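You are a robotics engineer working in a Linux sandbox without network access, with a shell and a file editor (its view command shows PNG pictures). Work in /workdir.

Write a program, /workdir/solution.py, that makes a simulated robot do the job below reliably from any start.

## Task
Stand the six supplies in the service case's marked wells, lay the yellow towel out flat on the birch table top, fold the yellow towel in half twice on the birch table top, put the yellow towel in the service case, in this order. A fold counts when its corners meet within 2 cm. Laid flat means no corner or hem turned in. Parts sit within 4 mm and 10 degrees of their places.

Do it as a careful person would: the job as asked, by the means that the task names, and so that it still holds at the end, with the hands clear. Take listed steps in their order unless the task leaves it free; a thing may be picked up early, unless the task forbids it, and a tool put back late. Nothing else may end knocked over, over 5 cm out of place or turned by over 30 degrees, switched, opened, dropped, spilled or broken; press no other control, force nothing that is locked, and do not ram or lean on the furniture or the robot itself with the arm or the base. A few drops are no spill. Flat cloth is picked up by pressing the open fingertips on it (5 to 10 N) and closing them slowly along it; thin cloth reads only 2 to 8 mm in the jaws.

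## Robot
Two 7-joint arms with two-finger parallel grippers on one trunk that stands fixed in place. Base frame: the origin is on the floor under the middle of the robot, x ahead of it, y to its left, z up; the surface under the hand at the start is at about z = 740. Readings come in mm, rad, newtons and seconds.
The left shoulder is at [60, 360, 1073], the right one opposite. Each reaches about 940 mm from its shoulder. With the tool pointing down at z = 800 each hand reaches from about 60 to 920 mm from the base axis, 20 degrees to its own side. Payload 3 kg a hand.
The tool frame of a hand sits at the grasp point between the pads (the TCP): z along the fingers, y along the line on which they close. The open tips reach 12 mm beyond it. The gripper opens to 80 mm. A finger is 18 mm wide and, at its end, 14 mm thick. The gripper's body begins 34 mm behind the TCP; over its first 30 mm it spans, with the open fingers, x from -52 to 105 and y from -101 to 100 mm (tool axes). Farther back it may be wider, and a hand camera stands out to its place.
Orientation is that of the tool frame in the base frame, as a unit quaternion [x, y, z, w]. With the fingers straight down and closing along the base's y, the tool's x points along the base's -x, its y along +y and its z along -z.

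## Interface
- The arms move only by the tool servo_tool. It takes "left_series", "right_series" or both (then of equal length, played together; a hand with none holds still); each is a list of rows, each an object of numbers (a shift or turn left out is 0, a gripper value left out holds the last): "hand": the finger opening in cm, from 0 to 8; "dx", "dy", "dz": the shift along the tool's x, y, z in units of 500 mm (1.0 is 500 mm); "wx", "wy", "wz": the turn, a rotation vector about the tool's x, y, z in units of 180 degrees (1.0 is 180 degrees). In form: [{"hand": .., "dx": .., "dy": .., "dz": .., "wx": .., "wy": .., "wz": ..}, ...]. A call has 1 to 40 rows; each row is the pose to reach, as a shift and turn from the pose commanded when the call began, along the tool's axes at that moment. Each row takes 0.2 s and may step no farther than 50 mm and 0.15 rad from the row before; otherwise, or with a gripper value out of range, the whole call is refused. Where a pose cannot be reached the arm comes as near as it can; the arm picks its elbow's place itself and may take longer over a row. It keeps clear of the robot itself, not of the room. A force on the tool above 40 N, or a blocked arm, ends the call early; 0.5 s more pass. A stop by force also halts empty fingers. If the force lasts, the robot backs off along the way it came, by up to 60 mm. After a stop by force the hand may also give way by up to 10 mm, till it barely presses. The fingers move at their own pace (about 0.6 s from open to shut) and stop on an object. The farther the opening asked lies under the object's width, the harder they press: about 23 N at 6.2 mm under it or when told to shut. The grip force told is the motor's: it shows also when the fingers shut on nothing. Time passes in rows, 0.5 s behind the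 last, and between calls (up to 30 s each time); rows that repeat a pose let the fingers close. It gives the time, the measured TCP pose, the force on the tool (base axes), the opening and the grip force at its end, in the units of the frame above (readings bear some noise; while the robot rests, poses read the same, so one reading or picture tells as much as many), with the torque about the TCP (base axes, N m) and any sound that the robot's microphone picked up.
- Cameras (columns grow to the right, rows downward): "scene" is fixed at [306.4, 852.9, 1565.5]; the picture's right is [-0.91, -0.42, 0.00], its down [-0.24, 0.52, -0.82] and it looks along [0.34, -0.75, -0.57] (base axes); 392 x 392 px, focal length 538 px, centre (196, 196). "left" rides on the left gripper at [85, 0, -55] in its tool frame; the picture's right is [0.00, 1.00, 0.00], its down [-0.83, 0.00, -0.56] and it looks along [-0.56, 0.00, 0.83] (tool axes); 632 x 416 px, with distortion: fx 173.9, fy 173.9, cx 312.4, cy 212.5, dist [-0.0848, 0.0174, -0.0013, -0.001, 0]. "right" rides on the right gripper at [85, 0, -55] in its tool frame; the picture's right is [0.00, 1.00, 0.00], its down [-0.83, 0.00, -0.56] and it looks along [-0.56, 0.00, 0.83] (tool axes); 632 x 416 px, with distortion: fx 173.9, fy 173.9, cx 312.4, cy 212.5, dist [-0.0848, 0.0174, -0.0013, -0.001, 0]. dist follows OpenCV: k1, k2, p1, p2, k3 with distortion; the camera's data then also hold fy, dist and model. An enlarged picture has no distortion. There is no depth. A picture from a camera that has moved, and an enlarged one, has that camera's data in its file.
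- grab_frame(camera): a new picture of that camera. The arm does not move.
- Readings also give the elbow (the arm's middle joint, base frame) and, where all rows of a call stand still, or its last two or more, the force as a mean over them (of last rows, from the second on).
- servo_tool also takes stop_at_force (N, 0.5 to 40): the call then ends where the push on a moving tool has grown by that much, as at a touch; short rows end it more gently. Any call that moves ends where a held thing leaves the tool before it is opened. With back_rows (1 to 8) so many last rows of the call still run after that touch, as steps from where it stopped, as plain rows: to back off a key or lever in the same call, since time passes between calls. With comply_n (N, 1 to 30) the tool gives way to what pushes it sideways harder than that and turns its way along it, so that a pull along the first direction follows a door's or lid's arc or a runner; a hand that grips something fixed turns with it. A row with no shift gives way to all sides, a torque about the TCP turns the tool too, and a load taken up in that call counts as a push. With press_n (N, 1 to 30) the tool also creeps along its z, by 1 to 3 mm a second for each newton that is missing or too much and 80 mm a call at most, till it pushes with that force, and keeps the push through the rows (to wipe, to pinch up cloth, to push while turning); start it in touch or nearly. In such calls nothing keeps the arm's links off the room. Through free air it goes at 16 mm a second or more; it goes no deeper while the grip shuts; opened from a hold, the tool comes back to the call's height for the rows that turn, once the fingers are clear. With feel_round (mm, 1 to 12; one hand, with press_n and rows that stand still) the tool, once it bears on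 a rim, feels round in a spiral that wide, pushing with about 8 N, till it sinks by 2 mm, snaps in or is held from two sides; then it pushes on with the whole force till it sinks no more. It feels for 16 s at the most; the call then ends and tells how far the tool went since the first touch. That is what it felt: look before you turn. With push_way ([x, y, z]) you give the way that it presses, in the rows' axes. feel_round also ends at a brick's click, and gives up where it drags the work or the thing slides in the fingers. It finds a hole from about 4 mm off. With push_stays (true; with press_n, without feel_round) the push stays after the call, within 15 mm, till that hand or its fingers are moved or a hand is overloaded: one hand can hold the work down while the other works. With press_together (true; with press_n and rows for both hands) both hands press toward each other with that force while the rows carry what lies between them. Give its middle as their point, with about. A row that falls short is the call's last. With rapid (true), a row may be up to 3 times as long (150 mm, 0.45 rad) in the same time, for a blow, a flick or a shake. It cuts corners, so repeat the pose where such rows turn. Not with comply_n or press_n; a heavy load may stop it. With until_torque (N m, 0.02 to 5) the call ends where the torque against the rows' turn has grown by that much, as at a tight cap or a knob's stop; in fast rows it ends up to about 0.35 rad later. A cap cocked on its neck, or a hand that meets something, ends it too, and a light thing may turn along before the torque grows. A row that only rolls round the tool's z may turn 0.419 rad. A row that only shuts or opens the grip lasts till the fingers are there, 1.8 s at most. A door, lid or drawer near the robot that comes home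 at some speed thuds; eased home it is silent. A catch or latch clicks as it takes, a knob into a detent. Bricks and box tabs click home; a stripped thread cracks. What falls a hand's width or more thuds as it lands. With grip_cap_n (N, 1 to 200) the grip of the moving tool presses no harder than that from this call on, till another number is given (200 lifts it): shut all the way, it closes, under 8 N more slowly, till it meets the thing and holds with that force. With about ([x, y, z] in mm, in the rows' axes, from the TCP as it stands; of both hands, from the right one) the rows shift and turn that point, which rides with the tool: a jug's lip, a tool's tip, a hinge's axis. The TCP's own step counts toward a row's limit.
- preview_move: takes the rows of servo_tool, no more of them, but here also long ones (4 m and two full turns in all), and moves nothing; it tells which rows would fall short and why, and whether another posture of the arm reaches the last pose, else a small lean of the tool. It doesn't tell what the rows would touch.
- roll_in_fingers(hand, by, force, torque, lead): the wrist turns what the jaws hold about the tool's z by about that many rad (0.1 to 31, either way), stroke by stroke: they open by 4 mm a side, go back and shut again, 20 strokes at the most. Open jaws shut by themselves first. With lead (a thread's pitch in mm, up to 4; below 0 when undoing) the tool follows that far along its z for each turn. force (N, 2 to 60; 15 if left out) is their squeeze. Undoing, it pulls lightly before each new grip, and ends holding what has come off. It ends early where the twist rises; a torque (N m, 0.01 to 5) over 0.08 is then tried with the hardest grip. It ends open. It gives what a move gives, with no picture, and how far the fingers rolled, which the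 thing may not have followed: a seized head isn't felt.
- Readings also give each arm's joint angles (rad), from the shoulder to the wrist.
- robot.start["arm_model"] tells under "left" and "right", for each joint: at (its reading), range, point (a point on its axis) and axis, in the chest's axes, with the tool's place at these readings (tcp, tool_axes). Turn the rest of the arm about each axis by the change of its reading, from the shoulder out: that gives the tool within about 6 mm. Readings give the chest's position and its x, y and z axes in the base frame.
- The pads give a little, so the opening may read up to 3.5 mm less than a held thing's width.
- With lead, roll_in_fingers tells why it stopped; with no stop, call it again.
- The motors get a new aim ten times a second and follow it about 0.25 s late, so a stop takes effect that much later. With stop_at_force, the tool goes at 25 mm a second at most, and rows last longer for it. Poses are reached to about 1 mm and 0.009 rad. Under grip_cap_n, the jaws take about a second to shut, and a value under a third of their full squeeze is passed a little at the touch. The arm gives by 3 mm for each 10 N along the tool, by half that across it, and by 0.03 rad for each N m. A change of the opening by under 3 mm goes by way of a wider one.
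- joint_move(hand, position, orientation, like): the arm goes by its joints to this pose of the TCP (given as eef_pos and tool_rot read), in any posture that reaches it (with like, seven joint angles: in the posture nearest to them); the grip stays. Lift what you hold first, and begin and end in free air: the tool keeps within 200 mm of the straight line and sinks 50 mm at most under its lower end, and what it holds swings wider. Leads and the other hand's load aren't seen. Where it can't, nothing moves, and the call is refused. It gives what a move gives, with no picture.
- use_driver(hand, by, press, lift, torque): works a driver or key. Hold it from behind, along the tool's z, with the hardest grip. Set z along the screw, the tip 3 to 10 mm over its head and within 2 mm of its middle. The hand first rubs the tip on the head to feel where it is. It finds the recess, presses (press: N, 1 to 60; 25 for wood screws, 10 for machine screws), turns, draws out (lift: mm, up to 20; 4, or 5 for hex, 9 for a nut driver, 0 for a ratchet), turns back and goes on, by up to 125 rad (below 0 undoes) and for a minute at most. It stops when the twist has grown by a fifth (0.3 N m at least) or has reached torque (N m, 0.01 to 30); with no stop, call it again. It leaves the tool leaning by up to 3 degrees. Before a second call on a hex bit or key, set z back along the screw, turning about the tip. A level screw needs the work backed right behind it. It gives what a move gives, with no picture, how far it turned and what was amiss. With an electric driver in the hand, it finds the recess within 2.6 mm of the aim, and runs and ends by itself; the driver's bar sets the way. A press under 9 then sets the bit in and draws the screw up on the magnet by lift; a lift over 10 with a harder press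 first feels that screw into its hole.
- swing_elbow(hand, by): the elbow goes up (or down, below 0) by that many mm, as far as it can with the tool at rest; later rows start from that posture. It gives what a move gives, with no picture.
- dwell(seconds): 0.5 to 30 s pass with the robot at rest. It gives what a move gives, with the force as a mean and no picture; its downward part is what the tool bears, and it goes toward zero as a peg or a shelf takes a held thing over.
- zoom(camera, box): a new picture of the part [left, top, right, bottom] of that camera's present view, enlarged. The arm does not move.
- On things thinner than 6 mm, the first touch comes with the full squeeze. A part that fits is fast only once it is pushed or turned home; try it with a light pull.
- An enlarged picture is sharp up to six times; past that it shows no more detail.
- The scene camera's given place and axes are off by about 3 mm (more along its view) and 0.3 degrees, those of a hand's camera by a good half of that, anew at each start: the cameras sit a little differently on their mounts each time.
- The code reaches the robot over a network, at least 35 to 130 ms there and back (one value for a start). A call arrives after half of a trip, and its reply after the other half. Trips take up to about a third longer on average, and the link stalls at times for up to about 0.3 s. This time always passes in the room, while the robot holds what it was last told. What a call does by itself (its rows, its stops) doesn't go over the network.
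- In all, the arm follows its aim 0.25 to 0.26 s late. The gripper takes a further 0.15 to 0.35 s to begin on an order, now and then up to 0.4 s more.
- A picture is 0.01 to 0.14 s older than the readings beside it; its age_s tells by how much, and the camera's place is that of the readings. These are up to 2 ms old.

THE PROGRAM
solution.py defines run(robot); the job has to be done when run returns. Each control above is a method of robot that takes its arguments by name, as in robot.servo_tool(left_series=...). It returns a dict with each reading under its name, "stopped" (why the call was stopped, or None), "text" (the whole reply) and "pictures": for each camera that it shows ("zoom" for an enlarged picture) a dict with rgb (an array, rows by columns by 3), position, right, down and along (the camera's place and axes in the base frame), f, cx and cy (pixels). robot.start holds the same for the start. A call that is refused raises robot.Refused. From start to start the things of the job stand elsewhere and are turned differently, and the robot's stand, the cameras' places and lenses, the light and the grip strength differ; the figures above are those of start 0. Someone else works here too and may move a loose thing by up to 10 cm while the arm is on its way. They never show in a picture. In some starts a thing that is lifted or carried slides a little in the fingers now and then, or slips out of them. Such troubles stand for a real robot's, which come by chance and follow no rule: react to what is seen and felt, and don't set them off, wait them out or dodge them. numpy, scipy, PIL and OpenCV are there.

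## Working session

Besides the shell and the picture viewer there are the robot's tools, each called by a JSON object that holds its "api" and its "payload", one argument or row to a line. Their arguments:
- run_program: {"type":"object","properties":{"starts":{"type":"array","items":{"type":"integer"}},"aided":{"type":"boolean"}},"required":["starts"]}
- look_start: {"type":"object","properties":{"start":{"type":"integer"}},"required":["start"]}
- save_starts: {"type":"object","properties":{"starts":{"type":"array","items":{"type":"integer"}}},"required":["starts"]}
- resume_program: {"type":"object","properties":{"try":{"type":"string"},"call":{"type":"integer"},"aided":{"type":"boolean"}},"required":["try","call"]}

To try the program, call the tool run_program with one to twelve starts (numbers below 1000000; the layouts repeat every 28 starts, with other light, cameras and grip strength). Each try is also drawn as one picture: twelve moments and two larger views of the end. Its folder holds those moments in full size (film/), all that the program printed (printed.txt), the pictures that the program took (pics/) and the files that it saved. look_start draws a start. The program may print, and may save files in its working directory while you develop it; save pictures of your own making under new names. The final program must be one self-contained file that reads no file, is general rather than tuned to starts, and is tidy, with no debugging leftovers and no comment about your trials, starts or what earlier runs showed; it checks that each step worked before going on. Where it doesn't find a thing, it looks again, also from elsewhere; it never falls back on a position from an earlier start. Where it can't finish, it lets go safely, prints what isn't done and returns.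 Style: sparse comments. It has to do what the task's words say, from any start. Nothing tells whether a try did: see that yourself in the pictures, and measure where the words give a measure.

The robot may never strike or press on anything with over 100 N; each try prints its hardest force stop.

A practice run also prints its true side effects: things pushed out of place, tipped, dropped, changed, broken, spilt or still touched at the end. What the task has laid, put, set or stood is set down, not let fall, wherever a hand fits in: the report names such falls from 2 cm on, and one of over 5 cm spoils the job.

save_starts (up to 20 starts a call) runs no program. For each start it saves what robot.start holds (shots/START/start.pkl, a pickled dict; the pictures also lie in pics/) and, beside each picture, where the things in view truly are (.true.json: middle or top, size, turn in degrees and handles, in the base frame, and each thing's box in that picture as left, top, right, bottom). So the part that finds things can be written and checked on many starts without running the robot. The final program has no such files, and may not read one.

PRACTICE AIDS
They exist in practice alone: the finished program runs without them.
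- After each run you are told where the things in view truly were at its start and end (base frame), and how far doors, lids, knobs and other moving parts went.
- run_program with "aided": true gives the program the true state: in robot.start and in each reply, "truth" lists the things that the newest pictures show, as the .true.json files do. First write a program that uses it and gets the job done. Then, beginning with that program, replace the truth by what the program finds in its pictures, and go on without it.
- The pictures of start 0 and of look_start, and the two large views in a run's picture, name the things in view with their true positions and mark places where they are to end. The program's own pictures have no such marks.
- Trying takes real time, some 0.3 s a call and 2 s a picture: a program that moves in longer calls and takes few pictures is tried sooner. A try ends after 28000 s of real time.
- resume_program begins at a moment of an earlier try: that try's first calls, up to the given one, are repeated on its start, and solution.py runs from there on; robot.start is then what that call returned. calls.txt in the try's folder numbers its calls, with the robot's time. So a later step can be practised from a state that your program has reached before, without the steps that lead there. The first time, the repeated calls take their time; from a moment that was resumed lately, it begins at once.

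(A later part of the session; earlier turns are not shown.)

```bash
cd /workdir && cat src/f_towel.py src/g_fold.py
```

```text
CLOTH = TABLE + TIP + 1.7


def bar(centre, z, half, turn=0.0, tilt=0.0, gap=None, yaws=(90, 90), leans=(0, 0)):
    """Both hands on a line that is turned from the y axis; yaws and leans point their fingers toward each other."""
    swing = Rot.from_rotvec(-np.radians(tilt) * vec(toward(turn + 90), 0)).as_matrix()
    return {h: (vec(centre + SIDE[h] * half * toward(turn + 90), z), swing @ ori(turn - SIDE[h] * yaw, lean), gap)
            for h, yaw, lean in zip(HANDS, yaws, leans)}


class Towel:
    def __init__(self, rig, eyes, case):
        self.rig, self.eyes, self.case = rig, eyes, case
        self.zone = vec(510, case(0, -345)[1])
        self.where = case(-30, -330)
        self.bench = bench_points(case)
        self.swing = dict.fromkeys(HANDS, 0)
        self.lead = None
        self.dice = np.random.default_rng(0)

    def overview(self):
        for spot in [self.where, self.zone] + [self.case(p) for p in ((-230, -100), (0, -60), (120, -330), (-230, 200))]:
            for _ in range(3):
                hand = "left" if spot[1] > 100 else "right"
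                eye = vec(max(spot[0], 380), spot[1], TABLE + 400)
                outline = Outline(self.eyes.look_from(hand, eye, 0, vec(spot, TABLE), 280))
                if outline.area < 6000:
                    break
                moved, spot = norm(outline.middle - spot), outline.middle
                if outline.whole and moved + outline.radius < 220:
                    self.where = spot
                    outline = Outline(self.eyes.look(hand, vec(spot, TABLE), outline.radius + 15))
                    note(self.rig, outline)
                    return outline
        raise Failed("the towel was not found")

    def both(self, *poses, **options):
        self.rig.path({h: [pose[h] for pose in poses] for h in HANDS}, **options)
        return all(norm(self.rig.at(h) - poses[-1][h][0]) < 12 for h in HANDS)

    def grips(self, hand):
        return 0.7 < self.rig.gap(hand) < 25

    def press(self, hands, force, gap=None, hold=0):
        down = (-UP @ self.rig.aim[hands[0]][1]).tolist()
        options = {"push_way": down} if len(hands) == 1 and down[2] < 0.99 else {}
        return self.rig.go({h: (None, None, gap) for h in hands}, hold=hold, press_n=force, **options)

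    def pinch(self, hand, p, r, opening):
        rig = self.rig
        rig.path({hand: [(p + 50 * UP, r, opening), (p + 7 * UP, r, opening)]}, step=25)
        if norm(rig.at(hand) - p - 7 * UP) > 8:
            return False
        for _ in range(3):
            self.press([hand], 6, opening, hold=4)
            if not self.press([hand], 6, 0):
                break
        log(' pinch', hand, angles(r).round(), rig.at(hand).round(), rig.gap(hand))
        return self.grips(hand)

    def fits(self, hand, p, r, gap):
        return in_reach(hand, p, r) and in_reach(hand, p + 110 * UP, r) and clearance(p, r, gap, self.bench) > 3

    def hover(self, hand, p, r, gap):
        """Goes to a pose over the towel, staying low if the hand is there already."""
        low = self.case.local(self.rig.at(hand))[1] < -150
        self.rig.travel(hand, p, r, gap, height=CLOTH + (100 if low or stretch(hand, vec(p[:2], CRUISE), r) > 707 else 200))

    def corner_pose(self, hand, hold):
        """Where and how a hand can pinch behind a corner, and how far it is swung from the corner's line; or None."""
        options = itertools.product((36, 46, 58), (0, 22, -22, 45, -45), (0, 10, -10, 19, -20, -30))
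        for depth, swing, lean in sorted(options, key=lambda o: 4 * o[0] + abs(o[1]) + abs(o[2])):
            line = heading(hold.inward)
            p = vec(hold.tip + depth * hold.inward - 17 * np.sin(np.radians(2 * swing)) * toward(line + 90), CLOTH + abs(lean) / 9)
            if self.fits(hand, p, ori(line + swing, lean), 56):
                return p, ori(line + swing, lean), swing
        return None

    def take(self, hand, hold):
        """Looks at a corner again from close by and pinches it."""
        pose = self.corner_pose(hand, hold)
        for _ in range(2):
            self.hover(hand, pose[0] + 110 * UP, pose[1], 80)
            outline = Outline(self.eyes.look(hand, vec(hold.tip, TABLE), 110))
            outline.points = outline.points[norm(outline.points - hold.tip) < 70]
            if len(outline.points) < 20:
                break
            hold = outline.farthest(-hold.inward)
            log('  seen', hold.tip.round(), off(self.rig, hold.tip))
            pose = self.corner_pose(hand, hold)
            if not pose:
                break
            self.swing[hand] = pose[2]
            if self.pinch(hand, *pose[:2], 56):
                return True
        return False

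    def release(self, opening):
        rig = self.rig
        low = [h for h in HANDS if rig.at(h)[2] < CLOTH + 100]
        if low:
            rig.go({h: (None, None, opening) for h in low}, hold=1)
            rig.go({h: (rig.aim[h][0] + 50 * UP, None, None) for h in low}, step=20)

    def best_hold(self, hand, outline, outward, allowed=lambda hold: True):
        holds = [c for c in outline.corners() if allowed(c) and self.corner_pose(hand, c)]
        return max(holds, key=lambda c: 2 * c.worth + c.tip @ outward / 80 + self.dice.normal(0, 0.1), default=None)

    def fetch(self, outline):
        """Drags the towel to where both hands reach it."""
        goal = self.zone + [-90, 30]
        for hand in HANDS[::-1]:
            hold = self.best_hold(hand, outline, unit(goal - outline.middle))
            if hold:
                self.rig.park(OTHER[hand])
                if self.take(hand, hold):
                    self.rig.path({hand: [(vec(self.rig.at(hand)[:2], CLOTH + 90), None, None),
                                          (vec(goal + 0.3 * (hold.tip - outline.middle), CLOTH + 12), None, None)]}, step=20)
                return

    def take_heap(self, outline):
        """The left hand draws a corner out of the heap, and the right one takes the next that shows."""
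        rig, station = self.rig, self.zone + [-110, 150]
        hold = self.best_hold("left", outline, toward(125), lambda c: c.inward @ toward(125) < 0.2)
        if not hold or outline.middle[1] > station[1] + 30:
            return self.fetch(outline)
        rig.park("right")
        if not self.take("left", hold):
            return None
        rig.path({"left": [(vec(rig.at("left")[:2], CLOTH + 110), None, None),
                           (vec(station, CLOTH + 15), ori(self.swing["left"] / 2 - 70), None)]}, step=20)
        spot = station + [90, -190]
        outline = Outline(self.eyes.look_from("right", vec(spot - [0, 90], TABLE + 380), 0, vec(spot, TABLE), 200, alone=False))
        note(rig, outline)
        hold = self.best_hold("right", outline, toward(-150), lambda c: norm(c.tip - station) > 165 and c.tip[1] < station[1] - 130)
        return -1 if hold and self.grips("left") and self.take("right", hold) else None

    def take_hem(self, outline):
        """Takes the ends of the side that is most like a whole hem; corners that have trailed are the surest."""
        corners, options = outline.vertices(), []
        for a, b in zip(corners, corners[1:] + corners[:1]):
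            trust = sum(1.0 if self.lead and abs(c.tip[0] - self.lead) > 140 else 0.45 for c in (a, b))
            for way, holds in ((-1, {"left": a, "right": b}), (1, {"left": b, "right": a})):
                turn = wrap(heading(holds["left"].tip - holds["right"].tip) - 90)
                if -108 < turn < 55 and 215 < norm(a.tip - b.tip) < 350 and all(self.corner_pose(h, holds[h]) for h in HANDS):
                    options.append((trust - abs(norm(a.tip - b.tip) - TOWEL) / 60 + self.dice.normal(0, 0.05), (holds, way, turn)))
        if not options:
            return self.take_heap(outline)
        holds, way, turn = first_choice(options)[1]
        log(' hem', way, round(turn), round(norm(holds['left'].tip - holds['right'].tip)), [(round(float(o[0]), 1), round(o[1][2])) for o in options])
        order = HANDS if turn > 15 else HANDS[::-1]
        self.rig.park(order[1])
        return way if all(self.take(h, holds[h]) for h in order) else None

    def lay(self, way):
        """Lifts the towel, draws the held hem taut and trails it toward the robot (-1) or in over the table's edge (1)."""
        rig, top, home = self.rig, CLOTH + 320, vec(410, self.zone[1])
        line = rig.at("left") - rig.at("right")
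        centre, turn = (rig.at("left") + rig.at("right"))[:2] / 2, wrap(heading(line) - 90)
        half = np.clip(norm(line) / 2, 88, 105)
        rig.go({h: (vec(rig.at(h)[:2], CLOTH + 70), None, None) for h in HANDS}, step=20)
        self.both(*[bar(centre + t * (home - centre), CLOTH + 70 + 250 * t * t, half, (1 - t) * turn) for t in (0.3, 0.6, 1)],
                  step=30, hold=3)
        self.both(bar(home, top, 150), step=1.5, stop_at_force=3)
        half = max(norm(rig.at("left") - rig.at("right")) / 2 - 3, 88)
        log(' taut', round(2 * half + 6), rig.gap('left'), rig.gap('right'))

        def pose(x, z, tilt):
            yaws = [90 + ramp(half, 95, 125) * np.clip(40 * way - SIDE[h] * self.swing[h], -55, 55) for h in HANDS]
            return bar(vec(x, home[1]), z, half, 0, tilt, yaws=yaws)

        def farthest(limit, z, tilt):
            return next((x for x in range(limit, 400, -10) if all(in_reach(h, *p[:2]) for h, p in pose(x, z, tilt).items())), 400)

        if way < 0:
            end = 375
            course = [(farthest(780, top, 35), top, 35)]
        else:
            edge, end = self.case(-375, 0)[0], farthest(650, CLOTH, 0)
            course = [(edge - 32, top, -35), (edge - 32, top - 130, -35), (edge + 130, top - 150, -25)]
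        self.both(pose(*course[0]), step=20, hold=4)
        self.both(*[pose(*c) for c in course[1:]], pose(end - 12 * way, CLOTH + 14, 0), step=18)
        self.both(pose(end, CLOTH + 2, 0), step=18)
        self.press(HANDS, 3, hold=3)
        self.press(HANDS, 3, 62)
        self.lead, self.where = end, vec(end - 130 * way, home[1])

    def smooth(self, tip, inward):
        """One fingertip pins the cloth while the other sweeps outward from it, which turns out a curled corner or hem."""
        rig, pin = self.rig, tip + 70 * inward
        for span, lean, hand, flip in itertools.product((80, 68, 56), (0, -15, 15, -28), HANDS[::-1], (1, -1)):
            r = ori(heading(inward) - 90 * flip, lean, -1.2 * flip)
            stroke = [(vec(pin - (gap / 2 + 7) * inward, CLOTH + abs(lean) / 9), r, gap) for gap in range(8, span + 1, 6)]
            if all(self.fits(hand, *pose) for pose in (stroke[0], stroke[-1])):
                rig.park(OTHER[hand])
                self.hover(hand, stroke[0][0] + 25 * UP, r, 8)
                rig.move(hand, stroke[0][0] + 3 * UP, r, step=12)
                self.press([hand], 5, hold=3)
                sunk = (rig.aim[hand][0] - stroke[0][0])[2]
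                rig.play({hand: [(p + (sunk + 0.008 * gap) * UP, r, gap) for p, r, gap in stroke + stroke[-1:] * 2]})
                log('  smooth', hand, lean, span, off(rig, tip), round(sunk, 1), rig.force(hand), rig.last[hand + '_moment'])
                rig.shift(hand, 30 * UP, step=15)
                return

    def spread(self):
        smoothed = 0
        for _ in range(ROUNDS):
            outline = self.overview()
            share, corners = outline.area / TOWEL ** 2, outline.vertices()
            faults = [c for c in corners if c.worth < 0.5] + list(outline.dents())
            log('  worth', [(off(self.rig, c.tip), round(float(c.worth), 1)) for c in corners], len(faults))
            if share > 0.945 and not faults:
                return outline
            if share > 0.84 and faults and smoothed < 2:
                for tip, inward, _ in faults:
                    for fan in (0,) if smoothed == 0 else (20, -20):
                        self.smooth(tip + 70 * (inward - toward(heading(inward) + fan)), toward(heading(inward) + fan))
                smoothed += 1
                continue
            smoothed = 0
            way = self.take_heap(outline) if share < 0.42 else self.take_hem(outline)
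            if way:
                self.lay(way)
            self.release(62)
        self.overview()


class Folder(Towel):
    def straddle(self, poses):
        """Brings the open hands down to their poses, one after the other."""
        for hand in HANDS[::-1]:
            p, r, gap = poses[hand]
            if norm(self.rig.at(hand) - p) > 70:
                self.hover(hand, p + 60 * UP + 25 * r[:, 0], r, gap)
                self.rig.move(hand, p + 45 * UP, r, gap)
            self.rig.move(hand, p, r, gap, step=20)

    def holds(self):
        return all(self.grips(h) for h in HANDS)

    def span(self):
        left, right = self.rig.aim["left"][0], self.rig.aim["right"][0]
        return (left + right)[:2] / 2, norm(left - right) / 2, wrap(heading(left - right) - 90)

    def comb(self, end, lean):
        """Lifts the ridge and draws the hanging halves in over the table's edge, so that their hems trail."""
        centre, half, turn = self.span()
        edge, y = self.case(-375, 0)[0], min(self.case(0, 10)[1], 0)

        def pose(x, z, tilt=0):
            return bar(vec(edge + x, y), CLOTH + z, half, 0, tilt, leans=(lean, lean))

        log(' grip', [self.rig.gap(h) for h in HANDS]); rel(self.rig)
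        self.both(bar(centre, CLOTH + 190, half, turn, leans=(lean, lean)), step=20)
        self.both(bar(vec(edge + 150, centre[1]), CLOTH + 190, half, leans=(lean, lean)), pose(150, 190), pose(-36, 180, -28),
                  step=25, hold=5); rel(self.rig, ' hang')
        if not self.both(pose(-36, 76, -28), pose(74, 36, -15), pose(end, 6), step=12):
            raise Failed('out of reach')
        rel(self.rig, ' land')
        self.where = vec(edge + end - 55, y)
        return pose(end, 6)

    def halve(self, outline):
        sides = {h: outline.side(vec(0, SIDE[h])) for h in HANDS}
        self.straddle({h: (vec(s.tip + 16 * s.inward, CLOTH + 6), ori(heading(s.inward)), 48) for h, s in sides.items()})
        for _ in range(3):
            self.press(HANDS, 6, 48, hold=5)
            if not self.press(HANDS, 6, 0):
                break
        rest = self.comb(195, 0)
        self.both(*[{h: (p + by, r, 30) for h, (p, r, _) in rest.items()} for by in ((0, 0, 0), (0, 0, 0), (42, 0, 3), (42, 0, 60))], step=10)
        return True

    def quarter(self, outline):
        """Pinches up the spine, where the layers are one, and nips the ridge along to the hems."""
        rig, spine, hems = self.rig, outline.side(vec(1, 0)).tip, outline.side(vec(-1, 0)).tip
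        line, width = heading(spine - hems), norm(spine - hems)
        r = ori(line)
        nips = [vec(spine - inset * toward(line), CLOTH + 2.5) for inset in np.linspace(9, width - 12, 6)]
        rig.park("left")
        self.hover("right", nips[0] + 50 * UP, r, 48)
        if not self.pinch("right", nips[0], r, 48):
            return False
        rig.path({"right": [(p, r, gap) for a, b in zip(nips, nips[1:])
                            for p, gap in ((a + 3 * UP, 44), (a + 3 * UP, 44), (b + 3 * UP, 44), (b, 44), (b, 44), (b, 10), (b, 10), (b, 10), (b, 10))]}, step=15)
        self.straddle(bar((spine + hems) / 2 + 2 * toward(line), CLOTH + 3, max(width / 2 - 10, 66), line - 90, gap=40, leans=(7, 7)))
        rig.go({h: (None, None, 0) for h in HANDS})
        self.rest = self.comb(170, 7)
        self.release(24)
        return True

    def pack(self, outline):
        """The far fingers roll the last fold up into a loop; held by that, the towel is trailed into the bay."""
        spine = outline.side(vec(1, 0))

        def roll(inset, z, tilt, gap):
            z += TABLE + TIP + 2 - (gap / 2 + 14) * np.sin(np.radians(tilt))
            return bar(spine.tip + (inset + gap / 2) * spine.inward, z, 66, heading(-spine.inward), tilt, gap, leans=(7, 7))

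        self.straddle(roll(-7, 0, -7, 70))
        self.both(roll(15, 2, -7, 70), roll(36, 7, -4, 60), step=6); self.rig.robot.zoom(camera='right', box=[202, 200, 422, 345])
        self.both(*[roll(38, 8, 0, gap) for gap in range(50, -1, -5)], step=6, hold=3); self.rig.robot.zoom(camera='right', box=[202, 200, 422, 345])
        log(' grip', [self.rig.gap(h) for h in HANDS]); rel(self.rig)
        centre, half, turn = self.span()

        def pose(x, z, tilt):
            return bar(self.case(x, -46), CLOTH + z, half, 0, tilt, leans=(2, 12))

        self.both(bar(centre, CLOTH + 215, half, turn, leans=(7, 7)), step=20)
        self.both(pose(-200, 215, 10), pose(135, 215, 30), step=20, hold=5); rel(self.rig, ' hang')
        self.both(pose(135, 155, 30), pose(90, 125, 30), pose(20, 70, 25), pose(-40, 32, 15), pose(-62, 14, 12), step=12); rel(self.rig, ' land'); self.rig.robot.zoom(camera='right', box=[102, 100, 522, 380])
        self.release(20)
        self.where = self.case(0, -43)
        return True
```

```bash
cd /workdir && cat src/dbg.py src/e12.py src/e11.py src/e10.py src/e_outline.py; cat zl.sh tl.sh
```

```text
import time, pickle
_log = open('log.txt', 'w')
def log(*a): print(*a, file=_log, flush=True)
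def thing(rep, name):
    for t in rep.get('truth', []):
        if t['name'] == name: return t
def brief(g, h):
    r = g.last
    return f"t={r['time_s']} p={r[h+'_eef_pos']} F={g.force(h)} gap={r[h+'_finger_gap']} gf={r[h+'_grasp_force']} {(r['stopped'] or '')[:90]}"
def tws(g):
    t = thing(g.last, 'yellow towel')
    return t and f"own={[[int(a) for a in k] for k in t['own_corners']]} open={t['lies_open']} top={t['top_z']} " + str({k: v for k, v in t.items() if k not in ('name', 'centre', 'corners', 'own_corners', 'lies_open', 'top_z')} or '')
def own(g): return np.array(thing(g.last, 'yellow towel')['own_corners'])
class Spy:
    def __init__(s, robot):
        s._r = robot; s.start = robot.start; s.Refused = robot.Refused; s.n = 0; s.zooms = 0; s.all = {t['name']: t for t in robot.start.get('truth') or [] if 'centre' in t}; s.truth = robot.start.get('truth')
    def true(s, sup):
        return s.all.get({'air duster': 'air duster can', 'screen cleaner': 'screen cleaner bottle', 'swab tube': 'foam swab tube', 'thermal paste': 'thermal paste jar', 'fan oil': 'fan oil bottle', 'solder tube': 'solder coil tube'}[sup.name])
    def err(s, sup, p):
        t = s.true(sup)
        return None if t is None or p is None else (p[:2] - t['centre'][:2]).round(1).tolist()
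    def __getattr__(s, name):
        f = getattr(s._r, name)
        def call(**kw):
            try: rep = f(**kw)
            except s._r.Refused as e:
                log('   REFUSED', name, e); raise
            s.n += 1; s.zooms += name == 'zoom'
            s.truth = rep.get('truth') or s.truth
            for t in rep.get('truth') or []:
                if 'centre' in t: s.all[t['name']] = t
            if name not in ('zoom', 'grab_frame', 'preview_move'):
                extra = [l for l in rep['text'].split('\n') if l and not l.startswith(('left_', 'right_', 'chest', 'time_s', 'left joints', 'right joints', 'stops so far'))]
                if extra: log(f'   [{s.n}]', ' | '.join(extra)[:330])
            return rep
        return call
def proj(c, P):
    Q = (np.atleast_2d(P) - c['position']) @ np.array([c['right'], c['down'], c['along']]).T
    x, y = Q[:, 0] / Q[:, 2], Q[:, 1] / Q[:, 2]
    return np.c_[x * c['f'] + c['cx'], y * c['f'] + c['cy']]
def peek(g, h, P, yaw=0, pitch=0, dist=170, half=45):
    R = ori(yaw, pitch)
    p = vec(P) - dist * R @ [-0.563, 0, 0.826] - R @ [85, 0, -55]
    g.move(h, p, R, 80)
    g.robot.zoom(camera=h, box=[int(312 - 1.5 * half), 212 - half, int(312 + 1.5 * half), 212 + half])
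def inhand(g, h, s):
    t = g.robot.true(s); p, r = g.pose(h); d = vec(t['centre']) - p; y = angles(r)[0]
    log('    inhand', round(d[:2] @ toward(y), 1), round(d[:2] @ toward(y + 90), 1), round(d[2], 1), 'tilt', t['tilt'], 'gap', g.gap(h))
def towel_truth(g): return g.robot.all['yellow towel']
def own(g): return np.array(towel_truth(g)['own_corners'])
def off(g, p):
    d = norm(own(g)[:, :2] - p[:2]); return f'c{d.argmin()}:{d.min():.0f}'
def tws(g):
    t = towel_truth(g)
    return f"own={[[int(a) for a in k] for k in t['own_corners']]} open={t['lies_open']} top={t['top_z']} ".replace(', ', ',') + str({k: v for k, v in t.items() if k not in ('name', 'centre', 'corners', 'own_corners', 'lies_open', 'top_z', 'box')} or '')
_notes = []
def note(g, o):
    _notes.append((g.robot.zooms, o.points, towel_truth(g))); pickle.dump(_notes, open('notes.pkl', 'wb'))
    log(f'view[{g.robot.n}] t={g.last["time_s"]} area={o.area / TOWEL ** 2:.3f}', tws(g))
def begin(robot):
    robot = Spy(robot)
    g = Rig(robot); e = Eyes(g)
    g.path({h: g.arc(h, vec(350, 200 * SIDE[h], 850), ori(0, -10), 80) + [(vec(350, 200 * SIDE[h], 850), None, None)] for h in HANDS})
    for h in HANDS: e.calibrate(h)
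    return robot, g, e
def case_truth(robot):
    t = [t for t in robot.start['truth'] if t['name'] == 'service case']
    return next((u['centre'] for u in t if 'centre' in u), None) or vec(t[0]['top'])[:2] + [0, 43]
def guarded(f, *a):
    import traceback
    try: return f(*a)
    except Exception: log(traceback.format_exc()[-500:])
def rel(g, tag=''):
    l, r = g.at('left'), g.at('right'); m = (l + r) / 2; u = unit(vec((l - r)[:2], 0)); K = own(g)
    Q = (K - m) @ np.array([np.cross(u, UP), u, UP]).T
    log('   rel' + tag, str(Q.round().astype(int).tolist()).replace(' ', ''), pairs(g))
def pairs(g):
    K = own(g); return 'pairs=' + str([int(round(norm(K[a] - K[b]))) for a, b in ((0, 1), (2, 3), (1, 2), (0, 3), (0, 2), (1, 3))]).replace(' ', '')
def resume(robot):
    robot = Spy(robot); pics = {}
    for c in ('left', 'right', 'scene'):
        rep = robot.grab_frame(camera=c); pics.update(rep['pictures'])
    robot.start = dict(robot.dwell(seconds=0.5), pictures=pics, truth=rep['truth'])
    g = Rig(robot); e = Eyes(g)
    key = round(pics['left']['f'], 1), round(pics['left']['cx'], 1)
    if key in CAL:
        for h, v in zip(HANDS, CAL[key]): e.offset[h], e.cast[h] = vec(v[:3]), vec(v[3:])
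    else: log('no calibration', key)
    return robot, g, e, Frame(case_truth(robot), 0)
def run(robot):
    robot, g, e, case = resume(robot)
    T = Folder(g, e, case)
    def go():
        T.where = vec(towel_truth(g)['centre'][:2])
        o = T.overview()
        if o.area > 0.7 * TOWEL ** 2:
            T.halve(o)
            o = T.overview(); log(pairs(g))
        if o.area > 0.37 * TOWEL ** 2:
            T.quarter(o)
            o = T.overview(); log(pairs(g))
        T.pack(o)
        o = T.overview(); log(pairs(g))
    guarded(go)
ROUNDS = 5
def run(robot):
    robot, g, e = begin(robot)
    T = Towel(g, e, Frame(case_truth(robot), 0))
    guarded(T.spread)
def run(robot):
    robot = Spy(robot)
    g = Rig(robot); e = Eyes(g)
    g.path({h: g.arc(h, vec(350, 200 * SIDE[h], 850), ori(0, -10), 80) + [(vec(350, 200 * SIDE[h], 850), None, None)] for h in HANDS})
    for h in HANDS: e.calibrate(h)
    Supplies(g, e).stow()
TOWEL = 313.0
Hold = namedtuple("Hold", "tip inward worth")


class Outline:
    """The rim of the largest yellow patch as it lies on the table: counter-clockwise, a point each millimetre."""

    def __init__(self, view, z=TABLE + 2):
        yellow = np.uint8(view.tint[..., 1] - view.tint[..., 0] > 0.55)
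        rims = cv2.findContours(yellow, cv2.RETR_EXTERNAL, cv2.CHAIN_APPROX_NONE)[0]
        pixels = max(rims, key=cv2.contourArea, default=np.zeros((1, 1, 2)))[:, 0]
        self.whole = pixels.min() > 0 and (pixels.max(0) + 1 < yellow.shape[::-1]).all()
        rim = view.on_plane(ndimage.gaussian_filter1d(np.float32(pixels), 0.8, 0, mode="wrap"), z)[:, :2]
        run = np.cumsum(norm(rim - np.roll(rim, 1, 0)))
        self.points = np.column_stack([np.interp(np.arange(max(run[-1], 1)), run, c) for c in rim.T])
        self.area = cv2.contourArea(np.float32(self.points))
        self.middle = (self.points.min(0) + self.points.max(0)) / 2
        self.radius = abs(self.points - self.middle).max()

    def bend(self, span):
        """The rim's turn at each point in degrees, between chords of that length."""
        p = self.points @ [1, 1j]
        return np.degrees(np.angle((np.roll(p, -span) - p) * np.conj(p - np.roll(p, span))))

    def corners(self):
        """Points that jut out; a true corner is sharp and keeps its right angle, where a fold is rounded."""
        fine, middle, wide = (self.bend(span) for span in (4, 12, 35))
        peaks = np.flatnonzero((middle > 20) & (middle == ndimage.maximum_filter1d(middle, 25, mode="wrap")))
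        sharp = ndimage.maximum_filter1d(fine, 5, mode="wrap")
        worth = ramp(sharp, 25, 65) * ramp(abs(middle - 90), 50, 15) * ramp(abs(wide - 92), 60, 18)
        along = unit(np.roll(self.points, -35, 0) - np.roll(self.points, 35, 0))
        return [Hold(self.points[k], vec(-along[k, 1], along[k, 0]), worth[k]) for k in peaks]

    def farthest(self, outward):
        reach = self.points @ outward
        return Hold(self.points[reach > reach.max() - 1.5].mean(0) + 0.7 * outward, -outward, 1.0)

    def polygon(self):
        """Indices of the three or four rim points that span the most area, counter-clockwise."""
        marks = np.unique((self.points @ toward(np.arange(0, 360, 15))).argmax(0))
        best = np.array(max(itertools.combinations(marks, min(4, len(marks))),
                            key=lambda four: cv2.contourArea(np.float32(self.points[list(four)]))))
        sides = unit(np.roll(self.points[best], -1, 0) - self.points[best])
        return best[(sides * np.roll(sides, 1, 0)).sum(1) < 0.85]

    def vertices(self):
        """The polygon's points; their worth tells how well the rim there shows a flat, square corner."""
        marks, near, wide = self.polygon(), ndimage.maximum_filter1d(self.bend(12), 7, mode="wrap"), self.bend(35)
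        tips = self.points[marks]
        inward = unit(unit(np.roll(tips, 1, 0) - tips) + unit(np.roll(tips, -1, 0) - tips))
        worth = 1 - np.maximum(abs(near[marks] - 86) / 44, abs(wide[marks] - 88) / 32)
        return [Hold(*parts) for parts in zip(tips, inward, worth)]

    def dents(self):
        """Where a side falls back from the line between its corners."""
        marks = self.polygon()
        for first, last in zip(marks, np.roll(marks, -1)):
            side = np.roll(self.points, -first, 0)[:(last - first) % len(self.points)]
            inward = toward(heading(side[-1] - side[0]) + 90)
            depth = (side - side[0]) @ inward
            if depth.max() > 15:
                yield Hold(side[depth.argmax()], inward, 0.0)


    def side(self, outward):
        """The middle of the side that faces this way."""
        tips = self.points[self.polygon()]
        along = max(unit(np.roll(tips, -1, 0) - tips), key=lambda a: vec(a[1], -a[0]) @ outward)
        inward = vec(-along[1], along[0])
        band = self.points[self.points @ inward < (self.points @ inward).min() + 35]
        run = band @ along
        half = (run.min() + run.max()) / 2
        return Hold(half * along + (band[abs(run - half) < 30] @ inward).mean() * inward, inward, np.ptp(run))


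# log of the last run + montage of its last $1 zoom pictures
cd /workdir; date; d=runs/$(ls runs | tail -1); grep -v "calib\|changed by as much" $d/log.txt | sed 's/hand out of reach, approached as far as the arm can//' | cut -c1-${W:-170}
[ -n "$1" ] && python3 mont.py v/a.png ${2:-3} ${3:-400} ${4:-264} $(ls $d/pics/*_zoom.png | tail -$1)
# towel log of the last batch + montage of overviews
cd /workdir; date; n=${N:-$(ls runs | tail -1 | cut -c1-3)}
for d in runs/${n}_*; do echo "== $d"; grep -v "calib\|changed by as much${X:+\\|$X}" $d/log.txt | cut -c1-${W:-170}; done
python3 - $n ${C:-4} <<'PY'
import sys,glob,pickle,cv2,numpy as np,lp,mont
rows=[];C=int(sys.argv[2])
for d in sorted(glob.glob(f'runs/{sys.argv[1]}_*')):
    try: notes=pickle.load(open(d+'/notes.pkl','rb'))
    except Exception: continue
    row=[]; pics=sorted(glob.glob(d+'/pics/*_zoom.png'))
    for n,pts,t in notes[-C:]:
        f=pics[(sum(' zoom' in l for l in open(d+'/calls.txt').readlines()[:n]) if sys.argv[1]=='042' else n)-1]
        try: c=lp.load(f)
        except Exception: continue
        im=c['rgb'][...,::-1].copy()
        for i,k in enumerate(lp.project(c,t['own_corners'])): cv2.circle(im,tuple(int(a) for a in k),9,(255,0,0),1); cv2.putText(im,str(i),(int(k[0])+8,int(k[1])),0,.6,(255,0,0),1)
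        im=im[:,90:542].copy(); cv2.putText(im,f'{d[9:]} {n}',(3,16),0,.6,(0,90,0),2); row.append(im)
    rows+=row+[np.zeros((9,9,3),np.uint8)]*(C-len(row))
R=len(rows)//C
mont.mont([rows[r*C+c] for c in range(C) for r in range(R)] if R>C else rows,'v/a.png',max(R,C),320,294)
PY
```

```bash
cd /workdir && cat src/b_vision.py src/c_find.py
```

```text
LENS = np.array([85.0, 0.0, -55.0])
LENS_AXES = np.array([[0.0, 1.0, 0.0], [-0.826, 0.0, -0.563], [-0.563, 0.0, 0.826]])
WOOD_TINT = np.array([0.2, 0.34])
PADS_SEEN = np.array([0.4, 29.5, 105.65])


def ramp(value, low, high):
    return np.clip((value - low) / (high - low), 0, 1)


def grid(centre, half, step):
    """Points of a square raster; the first index runs along x."""
    ticks = np.arange(-half, half + step / 2, step)
    return np.stack(np.meshgrid(ticks, ticks, indexing="ij"), -1) + centre[:2]


def lifted(xy, z):
    return np.concatenate([xy, np.full(np.shape(xy)[:-1] + (1,), float(z))], -1)


def tint_of(rgb):
    level = np.log(rgb.astype(np.float32) + 4)
    return level[..., :2] - level[..., 1:]


class View:
    """An undistorted picture with its camera."""

    def __init__(self, picture, offset, cast):
        self.rgb = np.asarray(picture["rgb"])
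        self.axes = np.array([picture["right"], picture["down"], picture["along"]], float)
        self.origin = picture["position"] + offset @ self.axes
        self.f, self.middle = picture["f"], vec(picture["cx"], picture["cy"]) - 0.5
        self.tint = tint_of(cv2.GaussianBlur(self.rgb, (0, 0), 0.8)) - np.float32(cast)

    def project(self, points):
        q = (points - self.origin) @ self.axes.T
        return self.middle + self.f * q[..., :2] / np.maximum(q[..., 2:], 1)

    def on_plane(self, pixels, z):
        ray = lifted((np.asarray(pixels, float) - self.middle) / self.f, 1) @ self.axes
        return self.origin + ray * (z - self.origin[2]) / ray[..., 2:]

    def read(self, image, points, outside=0.0):
        pixels = self.project(points)
        return ndimage.map_coordinates(image, [pixels[..., 1], pixels[..., 0]], order=1, cval=outside)

    def likeness(self, tint, least=0.55):
        """How far each pixel has this hue, with at least that share of its strength."""
        along, across = self.tint @ unit(tint), self.tint @ unit([-tint[1], tint[0]])
        stray = np.degrees(np.abs(np.arctan2(across, along)))
        width = 12 if min(tint) > 0.18 else 25
        return ramp(along / norm(tint), least - 0.15, least + 0.15) * ramp(stray, width + 4, width - 4)

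    def bare(self):
        """Pixels that show the bare birch."""
        red = self.rgb[..., 0]
        wood = (norm(self.tint - WOOD_TINT) < 0.18) | ((red > 248) & (abs(self.tint[..., 1] - 0.3) < 0.18))
        return np.float32(wood & (red > 0.4 * np.percentile(red, 85)))


def blobs(mask, count, least=25):
    """The pixels (column, row) of the largest patches."""
    _, labels, stats, _ = cv2.connectedComponentsWithStats(np.uint8(mask))
    largest = 1 + np.argsort(-stats[1:, 4])[:count]
    return [np.argwhere(labels == k)[:, ::-1] for k in largest if stats[k, 4] >= least]


class Eyes:
    def __init__(self, rig):
        self.rig = rig
        self.offset = {h: np.zeros(3) for h in HANDS}
        self.cast = {h: np.zeros(2) for h in HANDS}

    def snap(self, hand, low, high):
        """An enlarged picture between two corners, given as slopes from the optical axis."""
        lens = self.rig.robot.start["pictures"][hand]
        size = vec(np.shape(lens["rgb"])[1::-1])
        low, high = (vec(lens["cx"], lens["cy"]) + lens["f"] * vec(corner) for corner in (low, high))
        low = np.clip(low, 0, size - 40)
        box = vec(low, np.clip(high, low + 40, size))
        reply = self.rig.robot.zoom(camera=hand, box=[int(b) for b in box])
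        return View(reply["pictures"]["zoom"], self.offset[hand], self.cast[hand])

    def look(self, hand, point, radius):
        p, r = self.rig.pose(hand)
        q = LENS_AXES @ (r.T @ (point - p) - LENS)
        slope, half = np.arctan2(q[:2], q[2]), np.arctan2(radius, np.hypot(q[:2], q[2]))
        return self.snap(hand, *np.tan(np.clip([slope - half, slope + half], -1.2, 1.2)))

    def look_from(self, hand, eye, yaw, point, radius, alone=True):
        """Brings the camera to eye, or as near as it reaches, with the point in view above the fingers."""
        for _ in range(30):
            to = point - eye
            r = ori(yaw, np.clip(np.degrees(np.arctan2(to[:2] @ toward(yaw), -to[2])) - 20, -35, 25))
            if stretch(hand, eye - r @ LENS, r) < 690:
                break
            eye = eye + vec(15 * unit(SHOULDER[hand][:2] - eye[:2]), 0)
        if alone:
            self.rig.park(OTHER[hand])
        self.rig.travel(hand, eye - r @ LENS, r, 80)
        return self.look(hand, point, radius)

    def calibrate(self, hand):
        """Over bare table: the colour cast from the wood, the camera's seat from the open fingertips."""
        view = self.snap(hand, (-0.55, -0.2), (0.55, 0.5))
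        u, v = np.meshgrid(np.arange(0.28, 0.5, 0.0005), np.arange(0.18, 0.4, 0.0005))
        inner, top = [], []
        for side in (-1, 1):
            red = view.read(np.float32(view.rgb[..., 0]), view.origin + 100 * np.dstack([side * u, v, u * 0 + 1]) @ view.axes)
            dark, light = np.percentile(red, [5, 70])
            parts, _ = ndimage.label(red < (dark + light) / 2)
            pad = parts == np.bincount(parts[parts > 0], minlength=2).argmax()
            if light < 1.6 * dark or pad[0].any() or pad[:, 0].any():
                return False
            inner.append(u[0, np.argmax(pad.sum(0) > 30)])
            top.append(v[np.argmax(pad.sum(1) > 50), 0])
        depth = self.rig.gap(hand) / sum(inner)
        offset = PADS_SEEN - depth * vec((inner[1] - inner[0]) / 2, np.mean(top), 1)
        cast = np.median(view.tint[:len(view.tint) // 2].reshape(-1, 2), 0) - WOOD_TINT
        log('calib', hand, offset.round(2), cast.round(2))
        if norm(offset) > 15 or norm(cast) > 0.25:
            return False
        self.offset[hand], self.cast[hand] = offset, self.cast[hand] + cast
        return True


Supply = namedtuple("Supply", "name tint radius label neck cap height well")
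SUPPLIES = (
    Supply("air duster", (-0.45, -0.5), 17.5, 67, 75, 10, 98, (64, 118.4)),
    Supply("screen cleaner", (-0.62, 0.55), 15, 55, 63, 8.7, 82, (2, 120.5)),
    Supply("swab tube", (0.2, 1.35), 10.5, 66, 73, 9.5, 85, (64, 76.4)),
    Supply("thermal paste", (0.65, 1.0), 13.5, 27, 34, 12.5, 46, (-58, 78)),
    Supply("fan oil", (1.15, 0.15), 12, 39, 47, 7, 66, (-58, 120.5)),
    Supply("solder tube", (0.42, -0.63), 9, 53, 60, 8, 72, (2, 76.5)),
)
Sighting = namedtuple("Sighting", "score foot axis")
FLOOR, DECK, RIM = TABLE + 7, TABLE + 28.5, TABLE + 33


class Frame:
    """A place and a heading on the table."""

    def __init__(self, origin, yaw):
        self.origin, self.yaw = vec(origin)[:2], yaw
        self.axes = np.array([toward(yaw), toward(yaw + 90)])

    def __call__(self, *local):
        return self.origin + np.asarray(local[0] if len(local) == 1 else local, float) @ self.axes

    def local(self, points):
        return (np.asarray(points)[..., :2] - self.origin) @ self.axes.T

    @classmethod
    def through(cls, local, world):
        a, b = (np.asarray(p, float) @ [1, 1j] for p in (local, world))
        yaw = np.degrees(np.angle(np.sum((b - b.mean()) * np.conj(a - a.mean()))))
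        return cls(np.mean(world, 0) - cls((0, 0), yaw)(np.mean(local, 0)), yaw)


def ring_score(view, shade, supply, places):
    circle = toward(np.arange(0, 360, 10)).T
    total = 0
    for extra, weight in ((2.3, 1), (-1.2, -1), (5.8, -1)):
        total = total + weight * view.read(shade, lifted(places[..., None, :] + (supply.radius + extra) * circle, DECK))
    return np.clip(total, 0, 1).mean(-1)


def ring_shade(view, supply):
    light = view.rgb.max(-1).astype(np.float32)
    return view.likeness(supply.tint, 0.35) * light / np.maximum(ndimage.maximum_filter(light, 7), 1)


def find_ring(view, supply, near, reach):
    shade = ring_shade(view, supply)
    for half, step in ((reach, 1.5), (1.6, 0.2)):
        places = grid(near, half, step).reshape(-1, 2)
        score = ring_score(view, shade, supply, places)
        near = places[score.argmax()]
    return near, score.max()


def colour_edges(view, supply, foot, axis):
    """Points on the outline of a supply's label and cap, with their outward directions."""
    sight = unit(foot + axis * supply.height / 2 - view.origin)
    side = unit(np.cross(axis, sight))
    front = np.cross(axis, side)
    turn = np.radians(np.linspace(-75, 75, 9))[:, None]
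    spoke, tangent = np.cos(turn) * front + np.sin(turn) * side, np.cos(turn) * side - np.sin(turn) * front
    upward = unit(np.cross(tangent, sight))
    upward *= np.sign(upward @ axis)[:, None]
    points, normals = [], []
    for radius, low, high, near in ((supply.radius, 5, supply.label, 1),
                                    (supply.cap, supply.neck + 1, supply.height, np.sign(sight @ axis))):
        points += [radius * spoke + low * axis, near * radius * spoke + high * axis]
        normals += [-upward, upward]
        for way in (side, -side):
            points.append(radius * way + np.linspace(low + 2, high - 2, 9)[:, None] * axis)
            normals.append(np.tile(way, (9, 1)))
    return np.vstack(points), np.vstack(normals)


def outline_score(sights, supply, foot, axis, margin, shifts=0):
    score = 0
    for view, shade in sights:
        points, normals = colour_edges(view, supply, foot, axis)
        inside, outside = (view.read(shade, foot + shifts + points + way * margin * normals) for way in (-1, 1))
        score = score + (inside * (1 - outside)).mean(-1) / len(sights)
    return score


def slide_supply(sights, supply, foot, axis, reach):
    """Slides the supply's outline sideways till it matches the pictures best."""
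    for half, step, margin in ((reach, 3, 4), (4, 1, 1.8), (1.2, 0.2, 0.9)):
        shifts = lifted(grid(np.zeros(2), half, step).reshape(-1, 1, 2), 0)
        score = outline_score(sights, supply, foot, axis, margin, shifts)
        foot = foot + shifts[score > score.max() - 0.005, 0].mean(0)
    return Sighting(outline_score(sights, supply, foot, axis, 1.8), foot, axis)


def turn_supply(sights, supply, middle, yaw, rise):
    """Fits place and direction in space, which takes two views."""
    def pose(v):
        axis = vec(toward(v[3]) * np.cos(np.radians(v[4])), np.sin(np.radians(v[4])))
        return v[:3] - axis * supply.height / 2, axis

    best = vec(middle, yaw, rise)
    for margin in (5, 3, 1.8):
        simplex = np.vstack([best, best + 1.6 * margin * np.eye(5)])
        best = optimize.minimize(lambda v: -outline_score(sights, supply, *pose(v), margin), best, method="Nelder-Mead",
                                 options={"initial_simplex": simplex, "maxfev": 110}).x
    return Sighting(outline_score(sights, supply, *pose(best), 1.8), *pose(best))


def best_of(sightings):
    return max(sightings, key=lambda s: s.score, default=Sighting(0.0, None, None))


def find_standing(views, supply, z=TABLE):
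    sights = [(view, view.likeness(supply.tint)) for view in views]
    return best_of(slide_supply(sights, supply, vec(view.on_plane(pixels.mean(0), z + share * supply.height)[:2], z), UP, 24)
                   for view, shade in sights for pixels in blobs(shade > 0.5, 5) for share in (0.4, 0.9))


def find_fallen(views, supply):
    sights = [(view, view.likeness(supply.tint)) for view in views]
    guesses = []
    for view, shade in sights:
        for pixels in blobs(shade > 0.5, 5):
            for z, (yaw, rise), along in itertools.product(
                    TABLE + supply.radius + np.arange(0, 70, 12), [(y, 0) for y in range(0, 360, 20)] + [(0, 90)],
                    (0.12, -0.38)):
                axis = UP if rise else vec(toward(yaw), 0)
                middle = view.on_plane(pixels.mean(0), z) + along * supply.height * axis
                score = outline_score(sights, supply, middle - axis * supply.height / 2, axis, 5)
                guesses.append((score, middle, yaw, rise))
    guesses.sort(key=lambda guess: -guess[0])
    fits = [turn_supply(sights, supply, *guess[1:]) for guess in guesses[:6]]
    return best_of(fit for fit in fits if TABLE - 6 < fit.foot[2] < TABLE + 90)


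def find_case(view, housed):
    """The case's frame, from its empty wells' rings and the supplies in the others, and the wells that bear it out."""
    marks = []
    for supply in SUPPLIES:
        if supply in housed:
            seen = find_standing([view], supply, FLOOR)
            found = [(seen.foot[:2], seen.score)] if seen.score else []
        else:
            mask = ndimage.binary_closing(view.likeness(supply.tint, 0.35) > 0.5, iterations=2)
            found = [find_ring(view, supply, view.on_plane(pixels.mean(0), DECK), 15) for pixels in blobs(mask, 6)]
        log('   mark', supply.name, supply in housed, [round(float(f[1]), 2) for f in found if f[1] > .2])
        marks += [(supply, place) for place, score in found if score > 0.3]
    best = {}
    for (a, p), (b, q) in itertools.combinations(marks, 2):
        if a != b:
            frame = Frame.through([a.well, b.well], [p, q])
            best = max(best, {s: place for s, place in marks if norm(frame(s.well) - place) < 5}, key=len)
    if len(best) < 4:
        return None, []
    return Frame.through([s.well for s in best], list(best.values())), list(best)
```

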